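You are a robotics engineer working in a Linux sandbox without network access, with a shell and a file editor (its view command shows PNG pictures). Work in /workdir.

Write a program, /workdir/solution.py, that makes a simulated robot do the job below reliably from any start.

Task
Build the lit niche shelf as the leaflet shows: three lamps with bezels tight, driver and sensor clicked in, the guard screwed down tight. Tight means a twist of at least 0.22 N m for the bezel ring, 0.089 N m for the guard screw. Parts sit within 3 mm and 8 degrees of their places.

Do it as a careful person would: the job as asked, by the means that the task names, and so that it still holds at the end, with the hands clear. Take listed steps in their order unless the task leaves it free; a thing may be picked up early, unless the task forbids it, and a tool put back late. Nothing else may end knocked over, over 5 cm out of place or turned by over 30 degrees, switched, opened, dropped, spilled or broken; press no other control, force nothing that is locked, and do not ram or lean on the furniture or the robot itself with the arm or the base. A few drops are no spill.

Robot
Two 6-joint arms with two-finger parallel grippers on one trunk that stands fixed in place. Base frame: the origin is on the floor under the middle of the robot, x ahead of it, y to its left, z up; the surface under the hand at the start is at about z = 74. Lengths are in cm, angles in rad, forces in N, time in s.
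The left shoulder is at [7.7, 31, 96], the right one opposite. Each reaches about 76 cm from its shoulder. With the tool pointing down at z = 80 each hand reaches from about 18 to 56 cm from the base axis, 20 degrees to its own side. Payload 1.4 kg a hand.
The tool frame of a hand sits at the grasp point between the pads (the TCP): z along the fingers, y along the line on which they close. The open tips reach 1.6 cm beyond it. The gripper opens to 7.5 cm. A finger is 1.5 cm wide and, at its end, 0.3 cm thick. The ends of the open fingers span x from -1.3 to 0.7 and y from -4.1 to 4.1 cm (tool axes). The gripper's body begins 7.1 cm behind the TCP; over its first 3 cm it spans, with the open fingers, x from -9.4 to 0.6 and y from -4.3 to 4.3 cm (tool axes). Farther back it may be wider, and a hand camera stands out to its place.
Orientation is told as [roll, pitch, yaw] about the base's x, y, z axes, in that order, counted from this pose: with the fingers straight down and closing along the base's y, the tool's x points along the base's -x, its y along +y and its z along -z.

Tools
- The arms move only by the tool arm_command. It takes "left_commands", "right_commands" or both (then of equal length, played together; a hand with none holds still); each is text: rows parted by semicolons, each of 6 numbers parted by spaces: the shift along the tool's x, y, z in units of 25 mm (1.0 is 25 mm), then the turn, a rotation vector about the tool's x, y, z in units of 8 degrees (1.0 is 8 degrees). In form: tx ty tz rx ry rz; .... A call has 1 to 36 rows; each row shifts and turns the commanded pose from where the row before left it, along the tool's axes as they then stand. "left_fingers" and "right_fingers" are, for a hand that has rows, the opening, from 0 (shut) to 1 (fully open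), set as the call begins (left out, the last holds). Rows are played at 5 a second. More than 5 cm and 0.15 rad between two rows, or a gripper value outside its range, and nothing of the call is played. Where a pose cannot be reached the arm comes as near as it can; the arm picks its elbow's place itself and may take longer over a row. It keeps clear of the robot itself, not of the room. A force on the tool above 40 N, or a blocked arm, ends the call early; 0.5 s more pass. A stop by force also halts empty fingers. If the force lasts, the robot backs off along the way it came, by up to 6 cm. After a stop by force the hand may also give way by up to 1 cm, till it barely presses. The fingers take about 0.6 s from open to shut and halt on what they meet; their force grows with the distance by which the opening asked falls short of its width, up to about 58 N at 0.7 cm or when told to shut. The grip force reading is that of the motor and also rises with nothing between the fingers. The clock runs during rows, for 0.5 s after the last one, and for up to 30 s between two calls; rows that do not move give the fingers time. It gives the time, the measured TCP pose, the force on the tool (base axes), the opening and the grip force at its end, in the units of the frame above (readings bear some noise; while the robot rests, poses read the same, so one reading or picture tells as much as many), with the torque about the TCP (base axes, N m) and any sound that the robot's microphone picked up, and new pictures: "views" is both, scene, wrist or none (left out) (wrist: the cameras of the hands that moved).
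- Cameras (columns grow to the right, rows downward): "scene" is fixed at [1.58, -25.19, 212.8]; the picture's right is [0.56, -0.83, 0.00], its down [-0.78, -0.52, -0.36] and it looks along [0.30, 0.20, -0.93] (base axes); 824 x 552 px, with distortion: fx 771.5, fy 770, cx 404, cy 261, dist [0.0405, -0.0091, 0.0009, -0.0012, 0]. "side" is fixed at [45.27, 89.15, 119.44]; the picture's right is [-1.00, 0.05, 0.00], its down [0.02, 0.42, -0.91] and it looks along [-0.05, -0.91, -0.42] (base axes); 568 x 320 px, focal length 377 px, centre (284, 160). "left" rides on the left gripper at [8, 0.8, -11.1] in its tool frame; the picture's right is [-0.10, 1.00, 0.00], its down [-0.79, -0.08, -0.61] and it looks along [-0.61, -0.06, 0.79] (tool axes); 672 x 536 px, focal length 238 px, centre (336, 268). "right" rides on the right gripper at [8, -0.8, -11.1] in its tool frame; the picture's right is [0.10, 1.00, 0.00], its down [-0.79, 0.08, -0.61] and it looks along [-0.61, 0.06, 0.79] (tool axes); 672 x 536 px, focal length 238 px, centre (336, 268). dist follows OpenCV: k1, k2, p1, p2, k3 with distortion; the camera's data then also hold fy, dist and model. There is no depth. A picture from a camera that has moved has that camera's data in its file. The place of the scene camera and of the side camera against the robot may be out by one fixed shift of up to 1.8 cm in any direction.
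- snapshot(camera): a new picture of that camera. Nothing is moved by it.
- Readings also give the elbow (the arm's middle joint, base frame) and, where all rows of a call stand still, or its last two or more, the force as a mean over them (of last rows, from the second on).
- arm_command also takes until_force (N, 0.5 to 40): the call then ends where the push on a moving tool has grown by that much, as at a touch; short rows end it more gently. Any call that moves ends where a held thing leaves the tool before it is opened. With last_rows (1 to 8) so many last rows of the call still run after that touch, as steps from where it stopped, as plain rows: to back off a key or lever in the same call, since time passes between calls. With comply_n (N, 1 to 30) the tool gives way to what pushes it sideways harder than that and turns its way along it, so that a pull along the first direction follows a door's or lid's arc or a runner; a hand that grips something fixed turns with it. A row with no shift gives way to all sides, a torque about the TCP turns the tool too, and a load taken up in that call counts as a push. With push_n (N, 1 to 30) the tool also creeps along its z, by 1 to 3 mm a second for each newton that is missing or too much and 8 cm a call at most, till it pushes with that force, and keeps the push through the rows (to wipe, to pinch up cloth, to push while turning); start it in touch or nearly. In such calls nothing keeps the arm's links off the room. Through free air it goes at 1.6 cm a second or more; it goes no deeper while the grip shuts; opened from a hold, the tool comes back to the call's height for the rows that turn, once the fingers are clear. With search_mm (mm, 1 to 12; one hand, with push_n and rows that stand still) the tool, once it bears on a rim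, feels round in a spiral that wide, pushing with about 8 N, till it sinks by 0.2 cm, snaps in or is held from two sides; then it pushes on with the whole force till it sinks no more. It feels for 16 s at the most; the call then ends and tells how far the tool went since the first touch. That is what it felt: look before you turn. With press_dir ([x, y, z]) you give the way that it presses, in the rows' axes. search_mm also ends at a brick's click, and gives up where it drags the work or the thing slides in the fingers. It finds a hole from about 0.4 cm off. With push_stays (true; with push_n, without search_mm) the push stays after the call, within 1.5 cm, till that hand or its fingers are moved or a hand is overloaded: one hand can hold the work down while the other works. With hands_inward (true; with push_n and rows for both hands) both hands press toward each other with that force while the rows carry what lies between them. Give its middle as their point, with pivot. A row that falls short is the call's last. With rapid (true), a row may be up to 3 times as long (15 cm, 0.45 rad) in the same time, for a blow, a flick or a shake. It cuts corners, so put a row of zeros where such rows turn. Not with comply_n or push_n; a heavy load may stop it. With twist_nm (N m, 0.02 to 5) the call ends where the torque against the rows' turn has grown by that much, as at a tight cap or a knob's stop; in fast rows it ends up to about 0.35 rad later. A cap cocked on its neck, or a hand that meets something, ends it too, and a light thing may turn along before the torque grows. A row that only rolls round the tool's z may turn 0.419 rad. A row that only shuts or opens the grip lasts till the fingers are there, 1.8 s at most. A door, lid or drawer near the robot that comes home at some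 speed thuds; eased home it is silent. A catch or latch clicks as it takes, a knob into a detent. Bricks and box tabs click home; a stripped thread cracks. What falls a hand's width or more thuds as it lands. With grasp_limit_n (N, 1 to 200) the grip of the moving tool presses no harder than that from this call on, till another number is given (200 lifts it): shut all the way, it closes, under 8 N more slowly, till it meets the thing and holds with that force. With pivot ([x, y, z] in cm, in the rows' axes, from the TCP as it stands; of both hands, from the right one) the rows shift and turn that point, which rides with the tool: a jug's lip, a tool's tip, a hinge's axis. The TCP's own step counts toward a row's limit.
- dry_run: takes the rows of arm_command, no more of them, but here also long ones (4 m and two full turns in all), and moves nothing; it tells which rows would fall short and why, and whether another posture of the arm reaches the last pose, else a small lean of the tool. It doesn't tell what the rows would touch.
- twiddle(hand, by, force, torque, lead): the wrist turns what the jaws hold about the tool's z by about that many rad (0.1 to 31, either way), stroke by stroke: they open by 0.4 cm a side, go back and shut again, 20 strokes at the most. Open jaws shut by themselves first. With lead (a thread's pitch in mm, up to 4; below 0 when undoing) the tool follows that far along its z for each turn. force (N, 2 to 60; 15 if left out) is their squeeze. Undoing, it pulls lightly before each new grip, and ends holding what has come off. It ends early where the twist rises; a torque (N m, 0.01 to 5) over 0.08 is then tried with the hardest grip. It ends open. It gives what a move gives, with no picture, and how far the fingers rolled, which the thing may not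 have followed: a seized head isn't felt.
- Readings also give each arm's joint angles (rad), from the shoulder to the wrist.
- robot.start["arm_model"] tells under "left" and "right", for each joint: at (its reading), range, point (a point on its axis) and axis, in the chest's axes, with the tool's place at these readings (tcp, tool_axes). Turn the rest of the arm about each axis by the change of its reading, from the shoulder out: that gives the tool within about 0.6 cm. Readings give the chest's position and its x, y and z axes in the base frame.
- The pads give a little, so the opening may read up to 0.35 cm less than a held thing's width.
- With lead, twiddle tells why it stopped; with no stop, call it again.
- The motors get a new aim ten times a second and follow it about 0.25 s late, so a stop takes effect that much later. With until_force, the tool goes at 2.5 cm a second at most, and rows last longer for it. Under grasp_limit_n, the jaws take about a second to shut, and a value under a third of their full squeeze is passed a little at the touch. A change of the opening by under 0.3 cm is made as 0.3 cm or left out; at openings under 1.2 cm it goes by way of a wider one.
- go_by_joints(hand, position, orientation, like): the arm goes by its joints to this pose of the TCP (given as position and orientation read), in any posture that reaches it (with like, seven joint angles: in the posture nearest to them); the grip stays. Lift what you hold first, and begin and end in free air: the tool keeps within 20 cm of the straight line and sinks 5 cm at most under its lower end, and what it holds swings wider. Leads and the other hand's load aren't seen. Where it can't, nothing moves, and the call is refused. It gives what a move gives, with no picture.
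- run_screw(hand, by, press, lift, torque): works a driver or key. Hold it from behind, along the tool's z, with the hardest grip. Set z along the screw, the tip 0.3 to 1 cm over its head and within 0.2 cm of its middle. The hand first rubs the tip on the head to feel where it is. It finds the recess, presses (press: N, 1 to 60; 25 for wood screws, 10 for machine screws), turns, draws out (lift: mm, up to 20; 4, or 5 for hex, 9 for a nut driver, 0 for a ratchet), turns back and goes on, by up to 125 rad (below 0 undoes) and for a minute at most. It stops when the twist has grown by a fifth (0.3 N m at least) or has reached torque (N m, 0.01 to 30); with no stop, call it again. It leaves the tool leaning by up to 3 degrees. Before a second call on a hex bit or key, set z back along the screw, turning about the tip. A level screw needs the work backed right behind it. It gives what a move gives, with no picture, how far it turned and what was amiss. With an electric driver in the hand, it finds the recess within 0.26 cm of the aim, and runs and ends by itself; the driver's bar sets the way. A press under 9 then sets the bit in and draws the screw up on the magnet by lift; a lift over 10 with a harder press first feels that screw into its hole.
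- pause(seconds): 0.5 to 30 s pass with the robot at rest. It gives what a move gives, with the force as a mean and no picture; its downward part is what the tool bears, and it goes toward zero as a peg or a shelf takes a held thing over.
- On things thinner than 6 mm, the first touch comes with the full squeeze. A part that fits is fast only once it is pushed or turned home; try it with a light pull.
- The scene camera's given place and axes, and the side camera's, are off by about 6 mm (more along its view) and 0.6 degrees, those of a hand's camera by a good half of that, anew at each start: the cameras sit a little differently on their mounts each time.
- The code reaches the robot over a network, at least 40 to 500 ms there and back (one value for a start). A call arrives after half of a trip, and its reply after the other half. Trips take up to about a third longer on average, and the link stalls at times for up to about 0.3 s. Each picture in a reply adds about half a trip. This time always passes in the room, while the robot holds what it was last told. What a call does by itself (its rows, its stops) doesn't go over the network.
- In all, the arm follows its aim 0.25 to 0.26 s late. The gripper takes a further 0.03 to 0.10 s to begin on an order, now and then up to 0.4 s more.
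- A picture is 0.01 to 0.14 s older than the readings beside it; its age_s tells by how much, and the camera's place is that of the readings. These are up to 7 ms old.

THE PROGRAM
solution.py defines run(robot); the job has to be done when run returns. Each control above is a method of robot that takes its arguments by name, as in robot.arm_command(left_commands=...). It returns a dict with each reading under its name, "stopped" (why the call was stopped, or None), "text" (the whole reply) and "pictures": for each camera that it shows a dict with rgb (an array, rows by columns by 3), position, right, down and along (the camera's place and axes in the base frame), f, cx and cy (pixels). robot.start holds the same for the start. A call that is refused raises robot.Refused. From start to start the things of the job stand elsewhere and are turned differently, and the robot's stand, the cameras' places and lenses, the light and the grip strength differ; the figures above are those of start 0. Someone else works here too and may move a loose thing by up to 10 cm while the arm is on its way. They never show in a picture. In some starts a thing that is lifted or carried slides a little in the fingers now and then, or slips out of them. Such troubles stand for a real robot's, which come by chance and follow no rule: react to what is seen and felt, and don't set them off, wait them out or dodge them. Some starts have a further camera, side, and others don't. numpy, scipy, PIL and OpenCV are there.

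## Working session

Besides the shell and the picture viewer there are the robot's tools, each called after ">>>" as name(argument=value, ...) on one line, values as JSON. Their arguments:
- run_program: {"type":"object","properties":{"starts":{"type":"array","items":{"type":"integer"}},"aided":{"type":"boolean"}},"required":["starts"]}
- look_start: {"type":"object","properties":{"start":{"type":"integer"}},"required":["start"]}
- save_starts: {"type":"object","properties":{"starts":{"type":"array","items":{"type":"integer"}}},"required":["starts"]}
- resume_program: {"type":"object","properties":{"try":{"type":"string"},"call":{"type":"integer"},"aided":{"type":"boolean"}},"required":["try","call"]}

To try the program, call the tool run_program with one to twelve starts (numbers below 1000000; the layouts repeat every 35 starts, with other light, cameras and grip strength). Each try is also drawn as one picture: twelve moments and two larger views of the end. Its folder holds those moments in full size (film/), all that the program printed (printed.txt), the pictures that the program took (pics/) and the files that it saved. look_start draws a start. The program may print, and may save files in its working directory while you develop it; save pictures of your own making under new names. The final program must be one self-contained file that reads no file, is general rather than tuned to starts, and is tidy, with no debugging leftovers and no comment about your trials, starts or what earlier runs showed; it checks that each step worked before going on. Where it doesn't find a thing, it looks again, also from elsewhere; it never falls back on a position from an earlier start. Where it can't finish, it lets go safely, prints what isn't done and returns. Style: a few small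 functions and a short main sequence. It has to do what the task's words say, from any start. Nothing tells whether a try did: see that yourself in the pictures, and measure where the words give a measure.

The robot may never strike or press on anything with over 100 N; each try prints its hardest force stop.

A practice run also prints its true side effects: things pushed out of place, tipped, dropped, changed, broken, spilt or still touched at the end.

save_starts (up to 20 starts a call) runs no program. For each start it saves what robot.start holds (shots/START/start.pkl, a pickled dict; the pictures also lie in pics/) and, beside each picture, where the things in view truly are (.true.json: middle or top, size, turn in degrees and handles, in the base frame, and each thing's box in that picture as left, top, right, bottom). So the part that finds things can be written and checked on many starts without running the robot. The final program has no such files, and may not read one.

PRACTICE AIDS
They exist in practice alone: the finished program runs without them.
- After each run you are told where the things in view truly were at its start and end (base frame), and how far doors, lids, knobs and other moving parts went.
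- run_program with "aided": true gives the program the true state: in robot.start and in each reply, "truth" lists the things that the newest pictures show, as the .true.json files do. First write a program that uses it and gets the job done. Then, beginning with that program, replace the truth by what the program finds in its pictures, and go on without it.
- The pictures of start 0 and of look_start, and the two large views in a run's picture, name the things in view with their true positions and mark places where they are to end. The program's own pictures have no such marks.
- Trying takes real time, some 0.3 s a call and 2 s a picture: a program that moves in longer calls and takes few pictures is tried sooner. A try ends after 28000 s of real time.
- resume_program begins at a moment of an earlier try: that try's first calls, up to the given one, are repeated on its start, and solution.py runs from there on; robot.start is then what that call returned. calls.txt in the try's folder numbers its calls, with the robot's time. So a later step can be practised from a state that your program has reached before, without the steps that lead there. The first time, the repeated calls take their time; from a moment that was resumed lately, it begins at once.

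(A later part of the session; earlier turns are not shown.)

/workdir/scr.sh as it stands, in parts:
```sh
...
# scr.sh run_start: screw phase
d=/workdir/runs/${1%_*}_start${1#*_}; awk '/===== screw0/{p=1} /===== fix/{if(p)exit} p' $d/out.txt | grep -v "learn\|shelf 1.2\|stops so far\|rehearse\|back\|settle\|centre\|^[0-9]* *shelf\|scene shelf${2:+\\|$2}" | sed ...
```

```bash
cd /workdir && cat src/i_skills*
```

```text
# ---------------------------------------------------------------- finding, taking and putting down

def side_by_side(arm, T, width, apart=7.0):
    """Pictures from left and right of a pose of the tool. As the hand doesn't turn, they tell heights well."""
    for side in (-apart / 2, apart / 2):
        arm.travel(arm.within_reach(move(*side * T[:3, 1] * [1, 1, 0]) @ T, 0.2), width=width)
        yield arm.look()


def examine_screw(rig, arm, guess, place):
    """A screw near this guess as two pictures show it, with its score."""
    sights, point = [], guess.middle
    for view in side_by_side(arm, place, OPEN, 4 if rig.surface(point) == SHELF_TOP else 7):
        sights.append((view.eye, spot_screw(rig, view, np.r_[point[:2], rig.surface(point)], 1.4 if sights else 3.0)))
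        score, T = max(sights[-1][1], key=lambda match: match[0])
        trace("picture", "examine", arm, view, Part(SCREW, T))
        point = Part(SCREW, T).middle
        if score < 0.3:
            return score, Part(SCREW, T)
    scores = np.mean([[score for score, _ in matches] for _, matches in sights], 0)
    part = Part(SCREW, None)
    for eye, matches in sights:
        part.pose = matches[np.argmax(scores)][1]
        settle(rig, part, eye)
    return scores.max(), part


def examine_part(rig, arm, guess, place):
    """A part near this guess as one picture shows it, with its score."""
    arm.travel(place, width=OPEN)
    kind, view, foot = guess.kind, arm.look(), np.r_[guess.middle[:2], rig.surface(guess.middle)]
    fit = search_part(view, kind, kind.resting(move(), foot) if kind is SENSOR or guess.upset else guess.pose)
    score, part = fit.share, Part(kind, fit.pose)
    if kind is MODULE and score < 0.71:
        score, part.pose = max((score, part.pose), spot_upset_module(view, foot), key=lambda each: each[0])
    if kind is SENSOR:
        match, T = spot_sensor(view, foot)
        if match > (0.72 if score < 0.66 else 0.9):
            score, part.pose = match, T
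        settle(rig, part, view.eye)
    trace("picture", "examine", arm, view, part)
    return score, part


def vantage(rig, kind, point, swing=0.0):
    """An arm and a pose from which its camera sees a point well; for a screw on the shelf, from straight above."""
    if kind is SCREW and rig.surface(point) == SHELF_TOP:
        places, ground = np.array([hand_at([*point[:2], SHELF_TOP + 6.2], yaw, -0.57) for yaw in span(PI, PI / 12)]), Ground(rig)
        cost = np.array([costs(arm, ground, places, OPEN) for arm in rig.arms])
        if np.isfinite(cost.min()):
            return rig.use(rig.arms[np.argmin(cost.min(1))]), places[np.argmin(cost.min(0))]
    arm = rig.use(rig.nearest(point))
    return arm, arm.viewpoint(point, swing)


def examine(rig, guess):
    """Have a close look at a place where a part may be; gives by how much its score is enough, and the part."""
    kind = guess.kind
    arm, place = vantage(rig, kind, guess.middle, (0, 0.5, -0.5)[rig.troubles % 3])
    score, part = (examine_screw if kind is SCREW else examine_part)(rig, arm, guess, place)
    trace("examine", kind.name, arm.side, guess.middle, round(score, 2), part.middle - guess.middle, "tilt", np.degrees(tilt_of(part.pose)).round())
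    done = any(other.kind is kind and norm(other.middle - part.middle) < 1.5 for other in rig.on_shelf())
    on_other = kind is SCREW and any(other.kind is not SCREW and other.distance(part.middle) < 0.2 for other in rig.likely())
    return score - (0.4 if kind is SCREW else 0.71) - (done or on_other), part


def find(rig, kind):
    """A loose part of a kind, seen from close by. The first guesses have the more credit, those missed before the less."""
    seen = []
    for closely in (False, True)[:2 - rig.late]:
        rig.survey(closely)
        guesses = [part for part in rig.strays[:4] + rig.loose if part.kind is kind]
        for rank, guess in enumerate(sorted(guesses, key=lambda part: rig.missed(part) // 3)):
            score, part = examine(rig, guess)
            seen.append((score - 0.1 * (rank > 3 or closely) - 0.05 * (rig.missed(part) // 2), part))
            if seen[-1][0] > 0:
                break
        score, part = max(seen, key=lambda each: each[0], default=(-1, None))
        if score > -0.1:
            rig.strays = [other for other in rig.strays if other.distance(part.middle) > 5]
            return part
    raise Trouble(f"no loose {kind.name} is in sight")


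def follow(rig, arm, part, view, reach):
    """Correct the pose of a part by this picture."""
    trace("picture", "high" if reach > 1 else "hover", arm, view, part)
    part.pose = rig.sight_shelf(arm, view) if part.kind is SHELF else track(rig, view, part, reach)
    if part.kind.lying:
        settle(rig, part, view.eye)


def approach(rig, arm, part, grasp):
    """Bring the open fingers just over a part, looking at it on the way."""
    kind, part.sightings = part.kind, []
    high = raised(part.pose @ grasp, part.depth + 4 + 7 * kind.lying * max(-(part.pose @ grasp)[2, 0], 0) / 1.4)
    if kind.lying:
        for view in side_by_side(arm, high, opening(kind)):
            follow(rig, arm, part, view, 1.4)
        arm.travel(raised(part.pose @ grasp, 3))
    else:
        arm.travel(arm.within_reach(high), width=opening(kind))
        follow(rig, arm, part, arm.look(), 1.4)
    arm.rehearse(raised(part.pose @ grasp, part.depth + 0.7), within=0.1, tries=2)
    if kind is not SHELF and not kind.lying:
        follow(rig, arm, part, arm.look(), 0.6)


def touch_down(arm, part, grasp):
    """Lower the open fingers on what a screw lies on. That height tells where on the line of sight the screw is."""
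    sight = part.pose[:3, 3] - np.mean([eye for eye, _ in part.sightings], 0)
    for _ in range(5):
        arm.lower(raised(part.pose @ grasp, -0.65), 1.5)
        rise = carry(arm.pose, hand_points(arm.width))[:, 2].min() - carry(part.pose, SCREW.outline())[:, 2].min()
        shift = sight * rise / sight[2]
        part.pose = move(*shift) @ part.pose
        trace("touch", 10 * shift, 10 * (arm.pose - part.pose @ grasp)[:3, 3])
        miss = (arm.pose - part.pose @ grasp)[:2, 3]
        if norm(miss) < 0.22 and rise > -0.35:
            return
        arm.bias[:2] -= 0.7 * np.clip(miss + shift[:2], -0.4, 0.4)
        if abs(part.middle[2] - TABLE - 2) > 3:
            break
    raise Trouble("the fingers met something beside the guard screw")


def reach_down(arm, part, grasp):
    """Lower the open fingers round a part that stands free."""
    goal = part.pose @ grasp
    miss = arm.lower(goal, part.depth + 0.7)
    trace("lowered", miss * [10, 10, 10, 57, 57, 57])
    if miss[2] > 0.2:
        arm.send([arm.aim_at(raised(goal, -min(miss[2], 0.5)))], rest=1)
    if (arm.pose - goal)[2, 3] > 0.5:
        raise Trouble(f"the fingers met something beside the {part.kind.name}")


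def pick(rig, arm, part, grasp):
    """Take a part; gives whether it sits in the fingers as planned."""
    kind, grazing = part.kind, part.kind is SCREW and part.pose[2, 2] < 0.9
    rig.misses.append(part.pose @ grasp)
    rig.strays = [part] * (kind is not SHELF) + rig.strays
    approach(rig, rig.use(arm), part, grasp)
    (touch_down if grazing else reach_down)(arm, part, grasp)
    held = move(*carry(inv(arm.pose), (part.pose @ grasp)[:3, 3]) * [1, 0, 1]) @ inv(grasp)
    arm.shut(45 if kind in (SCREW, SHELF) else 30)
    trace("shut", arm.width, arm.squeeze)
    firm = abs(arm.width - kind.width) < 0.2 + 0.02 * kind.width
    if not firm and not (kind is SCREW and arm.width > 0.25):
        raise Trouble(f"the fingers did not get the {kind.name}")
    arm.load, arm.weight, arm.origin = Part(kind, held), kind.weight, arm.pose
    rig.strays = [other for other in rig.strays if other is not part]
    rig.misses.pop()
    on_head = kind is SCREW and not grazing and part.pose[2, 3] < rig.surface(part.middle) + 1.15
    return firm and not on_head


def check_hold(arm):
    if not arm.holds:
        raise Trouble(f"the {arm.load.kind.name} slipped out of the fingers")


def let_go(rig, arm):
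    """Open the fingers and go up; gives the part where it should now be."""
    part = Part(arm.load.kind, arm.pose @ arm.load.pose)
    arm.load, arm.weight = None, 0.0
    rig.strays.insert(0, part)
    arm.press(0)
    arm.open(opening(part.kind))
    arm.straight(arm.within_reach(raised(arm.pose, part.depth + 2.5)), step=1.0)
    return part


def put(rig, arm, T=None):
    """Put the load down in this pose, or else at a free place nearby, if need be tilted as it is held or where it lay."""
    kind = arm.load.kind
    if T is None:
        ground, held = Ground(rig), arm.pose @ arm.load.pose
        points = ground.free_places(kind, held[:3, 3])
        proper = [T for point in points for T in rests(kind, point)]
        anyhow = [kind.resting(turn(a * Z) @ move(*-held[:3, 3]) @ held, point) for point in points for a in span(PI, PI / 6)]
        cost = costs(arm, ground, np.reshape(proper + anyhow, (-1, 4, 4)) @ inv(arm.load.pose), opening(kind))
        cost += pin_costs(kind, lowest(kind, proper + anyhow))
        cost[len(proper):] += 10
        T = (proper + anyhow + [raised(arm.origin @ arm.load.pose, 0.3)])[np.argmin(np.r_[cost, 25])]
    arm.straight(arm.within_reach(raised(arm.pose, 2)), step=1.0)
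    arm.travel(raised(T @ inv(arm.load.pose), 3))
    check_hold(arm)
    arm.lower(raised(T @ inv(arm.load.pose), -0.4), 1.0)
    let_go(rig, arm)


def shove(rig, ground, height, ways):
    """Push something of this height with the shut fingertips; gives how far they went.

    Each of the `ways` to choose from has a cost, the point on the ground where the fingers meet the thing, and a shift.
    """
    turns = np.array([hand_at(0 * Z, yaw, tilt) @ turn(roll * Z) for yaw in np.arange(24) * PI / 12
                      for tilt in (0, 0.3, 0.6, 0.8, 0.95, 1.07) for roll in np.arange(-3, 4) * PI / 6])
    tips, options = carry_all(turns, fingertips()), []
    bottom = tips[..., 2].min(1)
    for cost, point, shift in ways:
        way, starts = shift / norm(shift), turns.copy()
        weights = np.exp(tips @ way / 0.1) * (tips[..., 2] < bottom[:, None] + 0.8 * height)
        leading = (tips * weights[..., None]).sum(1) / weights.sum(1)[:, None]
        starts[:, :3, 3] = point - 0.8 * way - np.c_[leading[:, :2], bottom]
        for arm in rig.arms:
            total = cost + sum(costs(arm, ground, T, 0, 0.6) for T in (starts, move(*shift + 0.5 * Z) @ starts)) / 3
            options.append((total.min(), arm, starts[np.argmin(total)], shift + 0.8 * way))
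    total, arm, start, shift = min(options, key=lambda option: option[0], default=(np.inf,) * 4)
    if np.isinf(total):
        raise Unreachable("no hand reaches far enough")
    trace("shove", arm.side, start[:3, 3], shift, total.round(1), "tilt", np.degrees(PI - tilt_of(start)).round(), "lean", np.degrees(np.arcsin(start[2, 1])).round())
    rig.use(arm).travel(arm.within_reach(raised(start, height + 2), 0.05), width=0, grasp_limit_n=12)
    arm.rehearse(raised(start, height + 0.5), within=0.2, tries=1)
    arm.lower(raised(start, -0.6), height + 1.1)
    trace("shove down", 10 * (arm.pose - raised(start, -0.6))[:3, 3])
    way, short, beyond = shift / norm(shift), 0, 0
    for _ in range(4):      # the soft arm falls short by more, the heavier the thing is
        beyond = min(beyond + short, 4.5)
        arm.straight(move(*shift + beyond * way) @ raised(start, -0.6 - 0.12 * beyond), step=0.5, rest=1)
        short = norm(shift) - (arm.pose - start)[:3, 3] @ way
        trace("shove end", round(beyond, 1), 10 * (arm.pose - move(*shift) @ start)[:3, 3], arm.reply[arm.side + "_contact_force"])
        if short < 0.8:
            break
    arm.straight(arm.within_reach(raised(arm.pose, 3), 0.05))
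    return shift - (short + 0.8) * way


def rake(rig, part, topple=False):
    """Push a part that the hands can't take well toward a better place, or push it high up so that it falls over."""
    kind, ground, ways = part.kind, Ground(rig, part), []
    outline = carry(part.pose, kind.outline())
    foot = np.r_[part.middle[:2], rig.surface(part.middle)]

    def badness(shift):
        remote = abs(norm(abs((foot + shift)[:2]) - [6, 30]) - 38)
        return max(remote, 12) + 2 * max(0, kind.radius + 2.5 - sample(ground.room, cells(foot + shift)))

    for way in arc(0 * Z, 1, Z, 24)[:, :3]:
        behind = foot + way * ((outline - foot) @ way).min()
        for length in [2.5] if topple else [2, 4, 6]:
            swept = outline + np.arange(0.5, length + 0.6, 0.5)[:, None, None] * way
            uphill = (ground.under(swept).max(1) > max(foot[2] + 0.4, ground.under(outline).max())).any()
            gain = badness(0 * way) - badness(length * way)
            if (gain > 0.7 or topple) and not uphill and carry(inv(rig.edge), swept)[..., 0].min() > 2:
                ways.append((length - 3 * gain, behind + 1.5 * topple * Z, length * way))
    rig.misses.append(part.pose)
    top = outline[:, 2].max() - foot[2] - topple
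    try:
        shift = shove(rig, ground, top, ways)
    except Unreachable:  # with no finger behind it, it may yet come along with a finger on its top
        shift = shove(rig, ground, 0.2, [(cost, foot + top * Z + 0.8 * shift / norm(shift), shift) for cost, _, shift in ways])
    rig.strays[:0] = [Part(kind, move(*share * shift) @ part.pose) for share in (0.8, 0.2)]


def open_corner(rig, part):
    """If a screw lies in the corner between the table and a tray, push that tray aside; gives whether it did."""
    if part.kind is not SCREW or any(part.distance(point) < 3.5 for point in rig.corners):
        return False
    for n, tray in enumerate(rig.trays):
        at = carry(inv(tray), part.middle)
        if at[2] < 0.1 and gap(tray, TRAY, part.middle) < 1.5:
            axis = np.argmax(abs(at[:2]) - TRAY)
            out, along = np.sign(at[axis]) * np.eye(3)[axis], np.eye(3)[1 - axis]
            ways = [(abs(x) / 5, carry(tray, (TRAY[axis] + 0.4) * out + x * along - 0.8 * Z), -2.6 * tray[:3, :3] @ out)
                    for x in span(10, 1) if 3 < abs(x - at[1 - axis]) < 7]
            rig.corners.append(part.middle)
            with suppress(Unreachable):
                rig.trays[n] = move(*0.8 * shove(rig, Ground(rig, part), 0.9, ways)) @ tray
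                rig.strays.insert(0, part)
                return True
    return False


# ---------------------------------------------------------------- fitting

def sight(rig, arm, seat):
    """Look at the load and the shelf; gives the pose of the tool at which the load would be in its seat."""
    view = arm.look()
    check_hold(arm)
    trace("picture", "sight", arm, view, Part(arm.load.kind, arm.pose @ arm.load.pose))
    arm.load.pose = track_load(view, arm.pose, arm.load)
    return rig.sight_shelf(arm, view) @ seat @ inv(arm.load.pose)


def off_seat(arm, goal):
    """How far the load is over its seat, its shift beside it, and how far it leans."""
    here, there = arm.pose @ arm.load.pose, goal @ arm.load.pose
    trace("off seat", (here - there)[:3, 3] * 10, step_of(inv(there) @ here)[3:] * 57)
    return (here - there)[2, 3], (here - there)[:3, 3] * [1, 1, 0], norm(step_of(inv(there) @ here)[3:5])


def wiggle(arm, goal, radius, twist):
    """Slide the load round in a spiral while it bears on the rim."""
    part, t = goal @ arm.load.pose, np.arange(1, 25) / 24
    path = [move(*radius * min(k + 0.3, 1) * np.array([np.cos(6 * PI * k), np.sin(6 * PI * k), 0]))
            @ part @ turn(twist * np.sin(10 * PI * k) * Z) @ inv(arm.load.pose) for k in t]
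    arm.send([arm.aim_at(T) for T in path + [goal]], rest=1)


def bring(rig, arm, seat):
    """Carry the load over a seat; gives the seat, turned as is best for the hand and as high as the load stays at first."""
    kind = arm.load.kind
    seats = likes(kind, raised(seat, kind.short))
    seat = seats[np.argmin(fitting_costs(rig, arm, Ground(rig), rig.shelf @ seats @ inv(arm.load.pose), kind))]
    arm.straight(arm.within_reach(raised(arm.pose, 2)), step=1.0)
    arm.travel(raised(rig.shelf @ seat @ inv(arm.load.pose), kind.entry - kind.short + 1.5))
    return seat


NUDGES = 0.13 * np.array([[0, 0], [0, 0], [1, 0], [-1, 0], [0, 1], [0, -1]])
# Heights over a seat: where a part is brought to, where it counts as held up, and below which it is in.
HEIGHTS = {MODULE: (0.35, 0.5, 0.6), BEZEL: (-0.25, 0.08, 0.11)}


def insert(rig, arm, seat):
    """Bring the load down into its seat. A module falls the last bit, as it may jam under a push."""
    kind, goal = arm.load.kind, sight(rig, arm, seat)
    rim, planned, drift = kind.entry - kind.short, arm.pose, 0 * Z
    down_to, held_up, snug = HEIGHTS.get(kind, (-0.25, 0.2, 0.3))
    for k, nudge in enumerate(NUDGES @ goal[:3, :2].T):
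        if norm(step_of(inv(planned) @ goal)[3:5]) > 0.33:
            raise Trouble(f"the {kind.name} has tipped in the fingers")
        arm.rehearse(raised(goal, rim + 0.5))
        goal = sight(rig, arm, seat)
        aim = move(*nudge - drift) @ raised(goal, down_to)
        arm.lower(aim, rim + 0.3 - down_to)
        if off_seat(arm, goal)[0] > held_up:
            wiggle(arm, aim, 0.3, 0.03 * bool(kind.ways))
        goal = sight(rig, arm, seat)
        height, aside, lean = off_seat(arm, goal)
        if (height < snug and lean < 0.07) or (k > 0 and height < min(rim - 0.5, 0.6) and norm(aside) < 0.7 * snug):
            return
        drift = np.clip(drift + 0.5 * (aside - nudge), -0.2, 0.2)
    raise Trouble(f"the {kind.name} does not go in")


def straighten_screw(rig, arm, seat, aim, aside):
    """Bring the head of a screw over its tip, which should be in the hole; gives whether it got there."""
    for _ in range(3):
        if norm(aside) > 0.11:
            aim = move(*-1.3 * aside) @ aim
            arm.send([arm.aim_at(aim, 1.5)], rest=2)
            aside = off_seat(arm, sight(rig, arm, seat))[1]
    return norm(aside) < 0.13


def insert_screw(rig, arm, seat):
    """Tap the screw on the guard's tab, then where the hole should be, till it sinks deeper than on the tab."""
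    goal, on_tab, drift = sight(rig, arm, seat), [], 0 * Z
    ways = np.array([np.cross(goal[:3, 1], Z), goal[:3, 1] * [1, 1, 0]])
    for nudge in np.array([[0, 0.45], *NUDGES, [0, -0.45], [0, 0], [0.26, 0], [-0.26, 0]]) @ ways:
        arm.rehearse(raised(move(*nudge - drift) @ goal, 0.9), tries=2)
        aim = raised(move(*nudge - drift) @ sight(rig, arm, seat), -0.5)
        arm.lower(aim, 1.4)
        goal = sight(rig, arm, seat)
        height, aside, _ = off_seat(arm, goal)
        sunk = height < min(max(on_tab) - 0.13, 0.5) if on_tab else norm(aside) < 0.1
        if sunk and norm(aside) < 0.3 and straighten_screw(rig, arm, seat, aim, aside):
            return
        if norm(aside) > 0.3:
            on_tab.append(height)
        if norm(nudge) < 0.4:
            drift = np.clip(drift + 0.6 * (aside - nudge), -0.3, 0.3)
    raise Trouble("the guard screw does not go in")


def check_seat(rig, arm, kind, seat, over=0.0):
    """See that a part sits in its seat, or this far over it."""
    view = arm.look()
    want = rig.sight_shelf(arm, view, Part(kind, rig.shelf @ raised(seat, over))) @ raised(seat, over)
    view.pose = arm.pose @ arm.mount
    trace("picture", "check", arm, view, Part(kind, want))
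    T = track(rig, view, Part(kind, want), 0.6)
    shift, turned = on_level(view, T[:3, 3], want[2, 3]) - want[:3, 3], step_of(inv(want) @ T)[3:]
    trace("check", kind.name, shift * 10, (T - want)[2, 3] * 10, turned * 57)
    most_turn = {SENSOR: 0.3, DRIVER: 0.06, GUARD: 0.06}.get(kind, 0.12)
    if norm(shift) > (0.2 if kind in (SCREW, MODULE) else 0.3) or norm(turned) > most_turn:
        raise Trouble(f"the {kind.name} does not sit right")


def click_in(rig, part):
    """Press a part home with the shut fingers."""
    kind, seat, offset = part.kind, part.pose, 3.0 * X * (part.kind is DRIVER)
    point = carry(rig.shelf @ raised(seat, kind.short), offset)
    arm = rig.use(rig.nearest(point))
    way = point[:2] - arm.shoulder
    hand = hand_at(1.55 * Z, np.arctan2(way[1], way[0]))
    arm.travel(raised(move(*point) @ hand, 2.5), width=0, grasp_limit_n=12)
    goal = move(*carry(rig.sight_shelf(arm, arm.look()) @ raised(seat, kind.short), offset)) @ hand
    arm.rehearse(raised(goal, 0.6))
    arm.lower(raised(goal, -0.3), 0.4)
    arm.clicked = False
    for force in (8, 15, 21, 26, 30, 34, 38, 41, 44, 47, 50):
        arm.press(force, goal)
        trace("press", force, (arm.pose - goal)[:3, 3] * 10, arm.reply[arm.side + "_contact_force"], arm.clicked)
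        if arm.clicked:
            break
    arm.press(0, goal)
    arm.straight(raised(goal, 3), width=OPEN)
    if not arm.clicked:
        raise Trouble(f"the {kind.name} does not click in")
    check_seat(rig, arm, kind, seat)


def longest_stroke(rig, point, yaws):
    """The arm that can turn the farthest over a point without a break, and the yaws of that turn."""
    poses = np.array([hand_at(point, yaw) for yaw in yaws])
    for spare in (0.11, 0.05):
        runs = []
        for arm in sorted(rig.arms, key=lambda arm: norm(point[:2] - arm.shoulder)):
            good = np.flatnonzero((arm.margins(poses) - [0, 0, spare, spare - 0.05, 0, 0.1, 0]).min(-1) > 0.04)
            runs += [(arm, yaws[run[:27]]) for run in np.split(good, np.flatnonzero(np.diff(good) > 1) + 1)]
        arm, run = max(runs, key=lambda run: len(run[1]))
        if len(run) > 8:
            return arm, run
    raise Trouble("no hand can turn there")


class Wrench:
    """A hand that turns a ring or a screw clockwise, stroke by stroke. Its fingertips go to `tips` in the shelf's frame."""

    def __init__(self, rig, part, tips, yaws, width):
        self.rig, self.part, self.tool, self.width = rig, part, tips + 1.55 * Z, width
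        self.arm, self.yaws = longest_stroke(rig, carry(rig.shelf, self.tool), yaws)
        self.strokes, self.twists, self.shelf = 0, [], rig.shelf
        self.slack = 0.3 if part.kind is SCREW else 0.55    # how high the fingers may stay and still be round it
        rig.use(self.arm).travel(hand_at(carry(rig.shelf, self.tool + 3 * Z), np.median(self.yaws)), width=width)
        self.centre()
        self.engage()

    def centre(self):
        """Look where the shelf is now, as it may slide."""
        covered = Part(self.part.kind, self.rig.shelf @ raised(self.part.pose, self.part.kind.short))
        view = self.arm.look()
        self.point = carry(self.rig.sight_shelf(self.arm, view, covered), self.tool)
        trace("picture", "centre", self.arm, view, covered)
        trace("centre", self.arm.side, len(self.yaws), self.point * 10, np.degrees(yaw_of(self.rig.shelf)).round(1))
        if self.part.kind is SCREW and abs(yaw_of(inv(self.shelf) @ self.rig.shelf)) > 0.15:
            raise Trouble("the shelf has turned")

    def engage(self):
        """Come down round the part."""
        start = hand_at(self.point, self.yaws[0])
        self.arm.travel(raised(start, 3), width=self.width)
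        for _ in range(3):
            self.arm.rehearse(raised(start, 2.1), within=0.1, tries=2)
            if self.arm.lower(start, 2.1)[2] < self.slack:
                return
        raise Trouble(f"the fingers do not come down round the {self.part.kind.name}")

    def aims(self, yaws, push=0.0):
        return np.array([self.arm.aim_at(hand_at(self.point, yaw), push) for yaw in yaws])

    def leave(self):
        self.arm.straight(raised(self.arm.pose, 4), step=1.0)

    def come_back(self, done):
        """Roll back with open fingers. The wrist's lean, which would stick where the grip left it, runs in from one side."""
        arm = self.arm
        for _ in range(3):
            aims = self.aims(np.r_[self.yaws[done:0:-1], self.yaws[0] - [0.06, 0.02, 0, 0]])
            aims[:, 4] -= np.linspace(0.035, 0, len(aims))
            arm.send(aims)
            miss, done = arm.pose[:2, 3] - self.point[:2], 3
            arm.bias[:2] = np.clip(arm.bias[:2] - 0.5 * miss, -0.4, 0.4)
            trace("    back", miss * 10)
            if norm(miss) < 0.25:
                return
        raise Stopped("the fingers do not come back round the part")

    def hop_back(self, done):
        """The same by way of the air, where there is no room to roll the open fingers."""
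        arm, hands = self.arm, [hand_at(self.point, yaw) for yaw in self.yaws[done::-1]]
        arm.send([arm.aim_at(T) for T in [raised(hands[0], z) for z in (1, 2, 2.6)] + [raised(T, 2.6) for T in hands]])
        miss = arm.lower(hands[-1], 2.1)
        trace("    hop", miss[:3] * 10)
        if miss[2] > self.slack or norm(miss[:2]) > 0.3:
            raise Stopped("the fingers do not come back round the part")
        arm.bias[:2] = np.clip(arm.bias[:2] - 0.5 * miss[:2], -0.4, 0.4)

    @property
    def tight(self):
        """Whether a ring's twist, which bends the wrist, has twice been well over that of the free thread."""
        return self.part.kind is BEZEL and len(self.twists) > 1 and min(self.twists[-2:]) > min(np.median(self.twists), 0.15) + 0.28

    def turn(self, push, freely):
        """Turn with shut fingers; after `freely` rad in small steps, till the part is tight."""
        arm, fast = self.arm, self.yaws[self.yaws[0] - self.yaws <= max(freely, 0)]
        for yaws in [fast, *np.arange(fast[-1] - 0.065, self.yaws[-1] - 0.01, -0.065)[:, None]]:
            arm.send(self.aims(yaws, push))
            self.twists.append(STIFFNESS[5] * (arm.q - arm.aim)[5] * arm.sign)
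            if self.tight:
                break
        trace("     end", round(self.yaws[0] - yaws[-1], 1), arm.width, arm.squeeze, (arm.pose[:3, 3] - self.point) * 10, "twists", np.round(100 * np.array(self.twists[-14 if len(fast) < len(self.yaws) else -1:])).astype(int))

    def stroke(self, grip, push, freely=np.inf):
        """Grip, turn, let go and come back."""
        arm, kind = self.arm, self.part.kind
        arm.shut(grip)
        trace("stroke", round(self.part.turned, 1), arm.width, arm.squeeze, (arm.pose[:3, 3] - self.point) * 10)
        if abs(arm.width - kind.width) > 0.25:
            raise Trouble(f"the fingers did not get the {kind.name}")
        with suppress(Stopped):
            self.turn(push, freely)
        yaw, smooth = yaw_of(arm.pose @ DOWN), not arm.reply["stopped"] and norm(arm.pose[:2, 3] - self.point[:2]) < 0.6
        done = int(np.argmin(abs(wrap(self.yaws - yaw))))
        turned = (self.yaws[0] - self.yaws[done]) * (arm.width > kind.width - 0.25)
        self.part.turned, self.strokes = self.part.turned + turned, self.strokes + 1
        if self.strokes > 60:
            raise Trouble(f"the {kind.name} does not turn")
        self.start_again(yaw, done, smooth)

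    def start_again(self, yaw, done, smooth):
        with suppress(Stopped):
            self.arm.send(self.aims([yaw, yaw]), width=self.width)
            if self.tight:
                return
            if smooth and self.strokes % 2 == 0:
                self.centre()
            if smooth:
                return self.hop_back(done) if self.part.kind is SCREW else self.come_back(done)
        self.leave()
        self.centre()
        self.engage()


def tighten_bezel(rig, part):
    """Turn the ring on till it is tight. Its thread has a little over two and a half turns at the least."""
    wrench = Wrench(rig, part, carry(part.pose, -1.2 * Z), np.arange(3.4, -3.4, -0.13), 7.4)
    while not wrench.tight:
        if part.turned > 27:
            raise Trouble("the bezel ring does not get tight")
        felt = wrench.twists and wrench.twists[-1] > 0.4
        wrench.stroke(26, 8, 0 if felt else 15.5 - part.turned)
    wrench.leave()
    check_seat(rig, wrench.arm, BEZEL, part.pose)


def standing_out(wrench):
    """How far a screw's head stands over its seat, as the shut fingers feel it against the guard's top."""
    arm, rig, head = wrench.arm, wrench.rig, wrench.part.pose[:3, 3]
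    top = np.r_[POCKET[:2] + 0.65 * (head - POCKET)[:2], GUARD.seats[0][2, 3]]
    yaw = np.median(wrench.yaws)
    wrench.leave()
    arm.travel(hand_at(carry(rig.shelf, head + 4 * Z), yaw), width=0, grasp_limit_n=12)
    shelf = rig.sight_shelf(arm, arm.look())
    high, level = (arm.feel(hand_at(carry(shelf, point + 1.55 * Z), yaw), over) for point, over in ((head, 1.0), (top, 0.3)))
    trace("standing", 10 * high, 10 * level)
    arm.straight(raised(arm.pose, 2))
    wrench.engage()
    return high - level


def tighten_screw(rig, part):
    """Turn the screw down with the fingertips, and on in the hardest grip till it is tight and they slip on its head."""
    out = np.sign(part.pose[0, 3] - POCKET[0])
    facing = wrap(yaw_of(rig.shelf) + PI * (out < 0))
    wrench = Wrench(rig, part, carry(part.pose, [0.1 * out, 0, -0.5]), facing - span(1.7, 0.13), 1.35)
    goal = 31
    for _ in range(4):
        while part.turned < goal:
            wrench.stroke(45, 2)
        standing = standing_out(wrench)
        goal = part.turned + 36 * max(standing, 0)
        if abs(standing) < 0.17:
            while part.turned < goal + 7:
                wrench.stroke(HARDEST, 3)
            return wrench.leave()
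    raise Trouble("the guard screw does not go down")
```

```bash
cd /workdir && cat src/j_main* && cat y7.py
```

```text
# ---------------------------------------------------------------- the job

TRIES = 12


def clear_hand(rig, arm):
    """Bring a hand into free air, and put down what it still holds."""
    if arm.load and not arm.holds:
        lost = Part(arm.load.kind, arm.pose @ arm.load.pose)
        rig.strays.insert(0, Part(lost.kind, lost.kind.resting(turn(yaw_of(lost.pose) * Z), np.r_[lost.middle[:2], rig.surface(lost.middle)])))
        arm.load, arm.weight = None, 0.0
    if arm.load and arm.load.kind is SHELF:
        arm.straight(raised(arm.pose, SHELF_TOP - 0.5 - (arm.pose @ arm.load.pose)[2, 3]), step=0.5, rest=2)
        let_go(rig, arm)
    if not arm.load:
        arm.open(min(arm.width + 1.5, OPEN))
    with suppress(Stopped):
        arm.straight(arm.within_reach(raised(arm.pose, 4)), step=1.0)
    arm.jump(arm.aloft(arm.pose))
    if arm.load:
        put(rig, arm)


def recover(rig):
    """After trouble: have both hands empty and parked, and see whether the shelf has moved."""
    for _ in range(3):
        with suppress(*MISHAPS):
            for arm in rig.arms:
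                if not arm.parked:
                    clear_hand(rig, arm)
            return rig.refind_shelf()
        trace("TROUBLE in recovery", Trouble(LAST[0]))
    if any(arm.holds for arm in rig.arms):
        raise Trouble("a part could not be put down")


def shelf_goal(rig):
    """Where both arms reach all of the shelf: near the table's edge, between the trays."""
    middle = (rig.trays[0][1, 3] + rig.trays[1][1, 3]) / 2
    edge = carry(rig.edge, middle * Y)[0]
    yaw = -PI / 2 if edge < 26 and abs(wrap(yaw_of(rig.shelf) + PI / 2)) < 0.8 else PI / 2
    return move(max(min(edge + 9, 38), edge + 7.3, 32), middle, SHELF_TOP) @ turn(yaw * Z)


def make_room(rig, goal):
    """Set aside the parts that lie where the shelf is to go."""
    room, shelf = Part(SHELF, goal), Part(SHELF, rig.shelf)

    def in_the_way(part):
        return room.distance(part.middle) < max(part.kind.radius + 0.8, 3.2) and shelf.distance(part.middle) > 0

    for _ in range(10):
        rig.survey()
        guesses = rig.likely() + [part for part in rig.loose if part.kind is SCREW][2:]
        seen = (examine(rig, guess) for guess in guesses if in_the_way(guess))
        part = next((part for score, part in seen if score > 0 and in_the_way(part)), None)
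        if part is None:
            return
        rig.bare &= room.distance(GRID) > 3
        fetch(rig, part, None)
    raise Trouble("there is no room for the shelf")


def move_shelf(rig):
    goal, shelf = shelf_goal(rig), Part(SHELF, rig.shelf)
    trace("goal", goal[:3, 3], yaw_of(goal), "from", shelf.pose[:3, 3], yaw_of(shelf.pose))
    make_room(rig, goal)
    arm, grasp, _, _ = plan(rig, shelf, goal)
    pick(rig, arm, shelf, grasp)
    path = np.array([between(shelf.pose, goal, t) for t in np.linspace(0, 1, 25)])
    underside = shifted(move(), span(15, 1), span(8.5, 0.85))[:, :3, 3]
    lift = Ground(rig, shelf).under(carry_all(path, underside)).max() - TABLE + 1.5
    arm.send([arm.aim_at(raised(path[0], z) @ inv(arm.load.pose)) for z in np.linspace(0, lift, 6)], rest=1)
    lift += np.clip(raised(path[0], lift)[2, 3] - carry(arm.pose @ arm.load.pose, underside)[:, 2].min(), 0, 2.5)  # the arm sags
    trace("lifted", lift, arm.width, arm.reply[arm.side + "_contact_force"], (arm.pose @ arm.load.pose - path[0])[:3, 3])
    check_hold(arm)
    arm.send([arm.aim_at(raised(T, lift) @ inv(arm.load.pose)) for T in np.r_[path[[0, 0]], path]])
    check_hold(arm)
    arm.lower(raised(goal, -0.5) @ inv(arm.load.pose), lift)
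    rig.put_shelf(let_go(rig, arm).pose, 1.0, 0.05)
    rig.study_shelf()


def sits(rig, kind, seat, over):
    """Whether a part sits in its seat, or this far over it."""
    arm, place = vantage(rig, kind, carry(rig.shelf, seat[:3, 3] + over * Z))
    arm.travel(place, width=OPEN)
    rig.sight_shelf(arm, arm.look(), Part(kind, rig.shelf @ seat))
    with suppress(Trouble):
        check_seat(rig, arm, kind, seat, over)
        return True
    return False


def already_in(rig, part, seat):
    """The seat, turned as the part is, if the part that was just examined sits in it; else None."""
    kind = part.kind
    seat = min(likes(kind, seat), key=lambda T: norm(step_of(inv(rig.shelf @ T) @ part.pose)[3:]))
    away = norm((rig.shelf @ raised(seat, kind.short) - part.pose)[:3, 3] * [1, 1, kind is not SCREW])
    return seat if away < (1.2 if kind is SCREW else 0.7) and sits(rig, kind, seat, kind.short) else None


def fetch(rig, part, seat):
    """Gives the arm that holds the part ready for its seat, or None if the part could only be brought to a better place."""
    if open_corner(rig, part):
        return None
    if part.kind is SCREW and not part.lies and rig.surface(part.middle) < SHELF_TOP and rig.missed(part) % 3 < 2:
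        if gap(rig.trays[1] @ move(*SCREW_BLOCK), (1.5, 3.2), part.middle) > 0:
            with suppress(Unreachable):
                return rake(rig, part, topple=True)     # from above, one can't tell which of its ends is up
    try:
        arm, grasp, stage, risk = plan(rig, part, seat)
    except Unreachable:
        return rake(rig, part)
    if risk > 6 and norm(part.middle[:2] - arm.shoulder) > 60:
        with suppress(Unreachable):
            return rake(rig, part)
    return arm if pick(rig, arm, part, grasp) and stage is None else put(rig, arm, stage)


def install(rig, arm, seat):
    """Put the load into a seat; gives the seat, turned as the part is."""
    kind, seat = arm.load.kind, bring(rig, arm, seat)
    (insert_screw if kind is SCREW else insert)(rig, arm, seat)
    let_go(rig, arm)
    check_seat(rig, arm, kind, raised(seat, -kind.short), kind.short)
    rig.strays.pop(0)
    return raised(seat, -kind.short)


def still_seated(rig, part):
    """Look whether a part that isn't fast has stayed in its seat. If not, it counts as loose again."""
    if sits(rig, part.kind, part.pose, part.kind.short):
        return True
    rig.fitted.remove(part)
    rig.strays.insert(0, Part(part.kind, rig.shelf @ part.pose))
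    return False


def seat_part(rig, kind, seat):
    """Find a part and bring it to its seat, if need be by way of the table."""
    beneath = [part for part in rig.fitted if part.distance(seat[:3, 3]) < 2 and not part.fast and rig.wanted(SCREW) == 2][-1:]
    for _ in range(14):
        part = find(rig, kind)
        pose = already_in(rig, part, seat)
        if pose is None and rig.troubles and beneath:   # the trouble may have upset the part beneath
            if kind is not SCREW and part.distance(carry(rig.shelf, seat[:3, 3])) < 2:
                fetch(rig, part, None)
                continue
            if not still_seated(rig, beneath.pop()):
                return
        if pose is None and (arm := fetch(rig, part, rig.shelf @ seat)):
            pose = install(rig, arm, seat)
        if pose is not None:
            return rig.fitted.append(Part(kind, pose))
    raise Trouble(f"the {kind.name} can't be taken the right way up")


def fasten(rig, part):
    """Screw or click a seated part home."""
    if rig.troubles and part.turned < 5 and not still_seated(rig, part):
        return
    {BEZEL: tighten_bezel, SCREW: tighten_screw}.get(part.kind, click_in)(rig, part)
    part.fast = True


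def steps_left(rig):
    """What remains to be done, in the leaflet's order, each with its name. Both screws go in before they are tightened."""
    steps, last = [], []
    for kind in PARTS:
        for seat in kind.seats:
            part = rig.seated(kind, seat)
            if part is None:
                steps.append((f"seating a {kind.name}", seat_part, kind, seat))
            if kind.short and not (part and part.fast):
                (last if kind is SCREW else steps).append((f"fastening a {kind.name}", fasten, part))
    return steps + last


def persist(rig, step, *arguments):
    """Do a step, trying again after trouble."""
    for rig.troubles in range(TRIES):
        try:
            return step(rig, *arguments)
        except MISHAPS as trouble:
            trace("TROUBLE", trouble)
            last = trouble
            recover(rig)
            if rig.late:
                break
    raise Trouble(last)


def build(rig):
    persist(rig, Rig.calibrate)
    persist(rig, move_shelf)
    for _ in range(2 * len(steps_left(rig))):
        for _, step, *arguments in steps_left(rig)[:1]:
            persist(rig, step, *arguments)


def run(robot):
    rig = Rig(robot)
    trace("rig", rig)
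    try:
        build(rig)
    except MISHAPS as trouble:
        print("Stopped:", trouble)
    for arm in rig.arms:
        with suppress(*MISHAPS):
            if arm.load:
                clear_hand(rig, arm)
            arm.park()
    if steps_left(rig):
        print("Not done:", ", ".join(name for name, *_ in steps_left(rig)))
LIMIT[0] = 1800
def now(rig): return max(arm.reply['time_s'] for arm in rig.arms)
def build(rig):
    persist(rig, Rig.calibrate); persist(rig, move_shelf)
    n = int(abs(rig.robot.start['left_position'][0]) * 100) % 3
    persist(rig, seat_part, HOUSING, HOUSING.seats[n]); seat = MODULE.seats[n]
    for k in range(22):
        if now(rig) > 950: break
        HEIGHTS[MODULE] = (-0.25, 0.2, 0.3) if k % 3 == 1 else (0.35, 0.5, 0.6)
        say('===== cycle', k, 'old' if k % 3 == 1 else 'new', round(now(rig)))
        part = rig.seated(MODULE, seat)
        if part is None:
            if not rig.seated(HOUSING, HOUSING.seats[n]): persist(rig, seat_part, HOUSING, HOUSING.seats[n])
            persist(rig, seat_part, MODULE, seat); continue
        rig.fitted.remove(part); rig.troubles = 0
        try:
            arm = fetch(rig, Part(MODULE, rig.shelf @ part.pose), rig.shelf @ seat)
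            if arm: rig.fitted.append(Part(MODULE, install(rig, arm, seat)))
        except MISHAPS as e:
            say('   TROUBLE', e); recover(rig)
    # then turn a module over on purpose, and have it righted
    say('===== upset', round(now(rig))); HEIGHTS[MODULE] = (0.35, 0.5, 0.6); seat = MODULE.seats[(n + 1) % 3]
    persist(rig, seat_part, HOUSING, HOUSING.seats[(n + 1) % 3])
    for stage in range(1 + n % 2 + (n == 2)):
        try:
            part = find(rig, MODULE); ground = Ground(rig, part)
            way = -Z if abs(part.pose[2, 2]) < 0.99 else np.r_[rig.nearest(part.middle).shoulder - part.middle[:2], 0]
            way = way @ part.pose[:3, :3]; was = part.pose.copy(); T0 = part.pose @ turn(np.arctan2(way[1], way[0]) * Z)
            holds = grasps(Part(MODULE, turn(PI * Y))); places = ground.free_places(MODULE, np.array([45, 10]), 6)
            stages = np.array([MODULE.resting(R, p) for p in places for R in MODULE.on_side(24, (1.45, 2.45)[stage])])
            total = np.array([costs(a, ground, T0 @ holds, 5.8) + costs(a, ground, stages[:, None] @ holds, 5.8) for a in rig.arms])
            a, s, g = np.unravel_index(np.argmin(total), total.shape); say('   upsetting', stage, total.min())
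            if total.min() > 25: break
            pick(rig, rig.arms[a], part, inv(was) @ T0 @ holds[g])
            put(rig, rig.arms[a], stages[s] @ inv(T0) @ was)
        except MISHAPS as e:
            say('   TROUBLE', e); recover(rig)
    say('===== righting', round(now(rig)))
    persist(rig, seat_part, MODULE, seat); say('## righted', round(now(rig)))
```

```bash
cd /workdir && for s in 1 4 6 8 9 12 16 17 24 25 29 33; do echo "--- $s"; grep -h '=====\|TROUBLE\|## righted\|  !' runs/047_start$s/out.txt | grep -v 'heard: snap\|stops so far' | sed 's/  */ /g; s/===== cycle /c/; s/the commanded pose is now the measured one//' | cut -c1-70 | awk '/^ ?[0-9]* ?c[0-9]/{printf "%s|", $0; next} {print}' | head -24; done 2>&1 | cut -c1-420 | head -150
```

```text
--- 1
 71 c0 new 195| 95 c1 old 253| 103 ! 273.0 left ['stopped in row 2 (left hand): the held thing left 
 103 TROUBLE the left arm was stopped: stopped in row 2 (left hand): t
 109 c2 new 283| 115 c3 new 299| 137 c4 old 352| 155 c5 new 387| 175 c6 new 429| 194 c7 old 467| 212 c8 new 503| 233 c9 new 548| 253 c10 old 590| 273 c11 new 631| 294 c12 new 679| 313 c13 old 717| 331 c14 new 753| 352 c15 new 797| 372 c16 old 838| 392 c17 new 881| 411 c18 new 919| 430 ===== upset 958
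 449 ! 1015.6 left ['stopped in row 16 (left hand): the held thing lef
 449 TROUBLE the left arm was stopped: stopped in row 16 (left hand): 
 467 ===== righting 1061
 491 ## righted 1122
--- 4
 28 TROUBLE the fingers did not get the shelf
 90 c0 new 262| 116 c1 old 328| 134 c2 new 366| 153 c3 new 406| 171 c4 old 442| 189 c5 new 479| 208 c6 new 519| 228 c7 old 561| 248 c8 new 607| 267 c9 new 647| 288 c10 old 693| 308 c11 new 736| 327 c12 new 776| 347 c13 old 819| 366 c14 new 859| 385 c15 new 899| 404 c16 old 939| 425 ===== upset 989
 457 ===== righting 1078
 483 ## righted 1150
--- 6
 29 ! 84.8 right ['stopped in row 16 (right hand): the held thing left
 29 TROUBLE the right arm was stopped: stopped in row 16 (right hand):
 105 c0 new 281| 133 c1 old 350| 152 c2 new 387| 159 TROUBLE the fingers did not get the light module
 165 c3 new 410| 171 c4 old 425| 179 TROUBLE the fingers did not get the light module
 185 c5 new 453| 191 c6 new 468| 212 c7 old 509| 220 TROUBLE the fingers did not get the light module
 226 c8 new 535| 282 TROUBLE the light module does not go in
 352 TROUBLE the light module does not go in
 382 ! 959.4 left ['stopped in row 10 (left hand): the force on the to
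 382 TROUBLE the left arm was stopped: stopped in row 10 (left hand): 
 452 TROUBLE the light module does not go in
 507 ! 1298.8 left ['stopped in row 3 (left hand): the force on the to
 507 TROUBLE the left arm was stopped: stopped in row 3 (left hand): t
 531 TROUBLE the fingers met something beside the light module
 554 TROUBLE the light module has moved in the fingers
 584 TROUBLE the light module has moved in the fingers
 608 TROUBLE the fingers did not get the light module
 629 TROUBLE the fingers did not get the light module
 702 TROUBLE the light module does not go in
--- 8
 75 c0 new 201| 101 c1 old 273| 119 c2 new 308| 140 c3 new 349| 148 TROUBLE the fingers did not get the light module
 154 c4 old 378| 214 TROUBLE the light module does not go in
 289 TROUBLE the light module does not go in
 365 TROUBLE the light module does not go in
 384 ===== upset 1030
 421 ===== righting 1120
 452 ## righted 1197
--- 9
 74 c0 new 219| 129 TROUBLE the light module does not go in
 149 ! 444.1 left ['heard: thud']
 151 TROUBLE the light module is not where it was
 185 c1 old 535| 206 c2 new 583| 228 c3 new 634| 250 c4 old 685| 271 c5 new 731| 290 c6 new 770| 310 c7 old 812| 332 c8 new 859| 355 c9 new 912| 378 ===== upset 964
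 412 ===== righting 1060
 437 ! 1138.2 left ['stopped in row 26 (left hand): the force on the t
 437 TROUBLE the left arm was stopped: stopped in row 26 (left hand): 
 477 ## righted 1242
--- 12
 13 TROUBLE the shelf is not where it was
 29 TROUBLE in recovery the shelf is not where it was
 45 TROUBLE in recovery the shelf is not where it was
 62 TROUBLE the shelf is not where it was
 79 TROUBLE the shelf is not where it was
 96 TROUBLE the shelf is not where it was
 113 TROUBLE the shelf is not where it was
 191 c0 new 474| 217 TROUBLE the light module does not sit right
 274 c1 old 661| 283 TROUBLE the fingers did not get the light module
 289 c2 new 691| 295 c3 new 705| 303 TROUBLE the fingers did not get the light module
 309 c4 old 731| 315 c5 new 745| 336 c6 new 784| 354 c7 old 812| 373 c8 new 845| 381 TROUBLE the fingers did not get the light module
 387 c9 new 867| 443 TROUBLE the light module does not go in
 515 TROUBLE the light module does not go in
 584 TROUBLE the light module does not go in
 656 TROUBLE the light module does not go in
 725 TROUBLE the light module does not go in
--- 16
 71 c0 new 184| 96 c1 old 243| 104 TROUBLE the fingers did not get the light module
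 110 c2 new 269| 116 c3 new 284| 138 c4 old 334| 158 c5 new 374| 166 TROUBLE the fingers did not get the light module
 172 c6 new 401| 178 c7 old 416| 186 TROUBLE the fingers did not get the light module
 192 c8 new 448| 209 ! 491.0 left ['stopped in row 1 (left hand): the force on the too
 209 TROUBLE the left arm was stopped: stopped in row 1 (left hand): t
 280 TROUBLE the light module does not go in
 350 TROUBLE the light module does not go in
 420 TROUBLE the light module does not go in
 490 TROUBLE the light module does not go in
 560 TROUBLE the light module does not go in
 631 TROUBLE the light module does not go in
--- 17
 73 c0 new 196| 100 c1 old 261| 121 c2 new 309| 141 c3 new 351| 159 c4 old 383| 178 c5 new 420| 197 c6 new 459| 215 c7 old 491| 233 c8 new 524| 252 c9 new 560| 271 c10 old 595| 292 c11 new 637| 313 c12 new 679| 333 c13 old 718| 353 c14 new 757| 374 c15 new 801| 394 c16 old 840| 415 c17 new 882| 436 c18 new 924| 456 ===== upset 963
 500 ===== righting 1076
 534 TROUBLE the light module does not sit right
 546 ## righted 1194
--- 24
 93 c0 new 237| 119 c1 old 303| 139 c2 new 343| 160 c3 new 382| 168 TROUBLE the fingers did not get the light module
 174 c4 old 406| 180 c5 new 421| 201 c6 new 463| 221 c7 old 499| 242 c8 new 539| 250 TROUBLE the fingers did not get the light module
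 256 c9 new 565| 262 c10 old 579| 270 TROUBLE the fingers did not get the light module
 276 c11 new 607| 330 TROUBLE the light module does not go in
 403 TROUBLE the light module does not go in
 472 TROUBLE the light module does not go in
 545 TROUBLE the light module does not go in
 615 TROUBLE the light module does not go in
 686 TROUBLE the light module does not go in
--- 25
 73 c0 new 198| 99 c1 old 269| 107 TROUBLE the fingers did not get the light module
 113 c2 new 300| 119 c3 new 315| 131 TROUBLE the fingers did not get the light module
 138 c4 old 363| 144 c5 new 378| 166 c6 new 435| 187 c7 old 490| 208 c8 new 548| 228 c9 new 600| 248 c10 old 652| 255 TROUBLE the fingers did not get the light module
 261 c11 new 684| 317 TROUBLE the light module does not go in
 391 TROUBLE the light module does not go in
 465 TROUBLE the light module does not go in
 540 TROUBLE the light module does not go in
 614 TROUBLE the light module does not go in
--- 29
 97 c0 new 241| 124 c1 old 302| 132 TROUBLE the fingers did not get the light module
 138 c2 new 327| 144 c3 new 342| 163 c4 old 378| 184 c5 new 415| 202 c6 new 444| 221 c7 old 476| 239 c8 new 505| 260 c9 new 544| 278 c10 old 573| 286 TROUBLE the fingers did not get the light module
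 292 c11 new 600| 298 c12 new 614| 319 c13 old 652| 339 c14 new 686| 360 c15 new 727| 381 c16 old 767| 400 c17 new 799| 421 c18 new 839| 442 c19 old 880| 463 c20 new 916| 486 ===== upset 960
 520 ===== righting 1041
 546 ## righted 1099
--- 33
 73 c0 new 199| 98 c1 old 267| 106 TROUBLE the fingers did not get the light module
 112 c2 new 299| 118 c3 new 316| 141 c4 old 368| 148 TROUBLE the fingers did not get the light module
 154 c5 new 393| 160 c6 new 409| 181 c7 old 459| 203 c8 new 518| 211 TROUBLE the fingers did not get the light module
 217 c9 new 551| 273 TROUBLE the light module does not go in
 342 TROUBLE the light module does not go in
 380 ! 1012.7 left ['stopped in row 11 (left hand): the force on the t
 380 TROUBLE the left arm was stopped: stopped in row 11 (left hand): 
 449 TROUBLE the light module does not go in
 519 TROUBLE the light module does not go in
 589 TROUBLE the light module does not go in
 658 TROUBLE the light module does not go in
```

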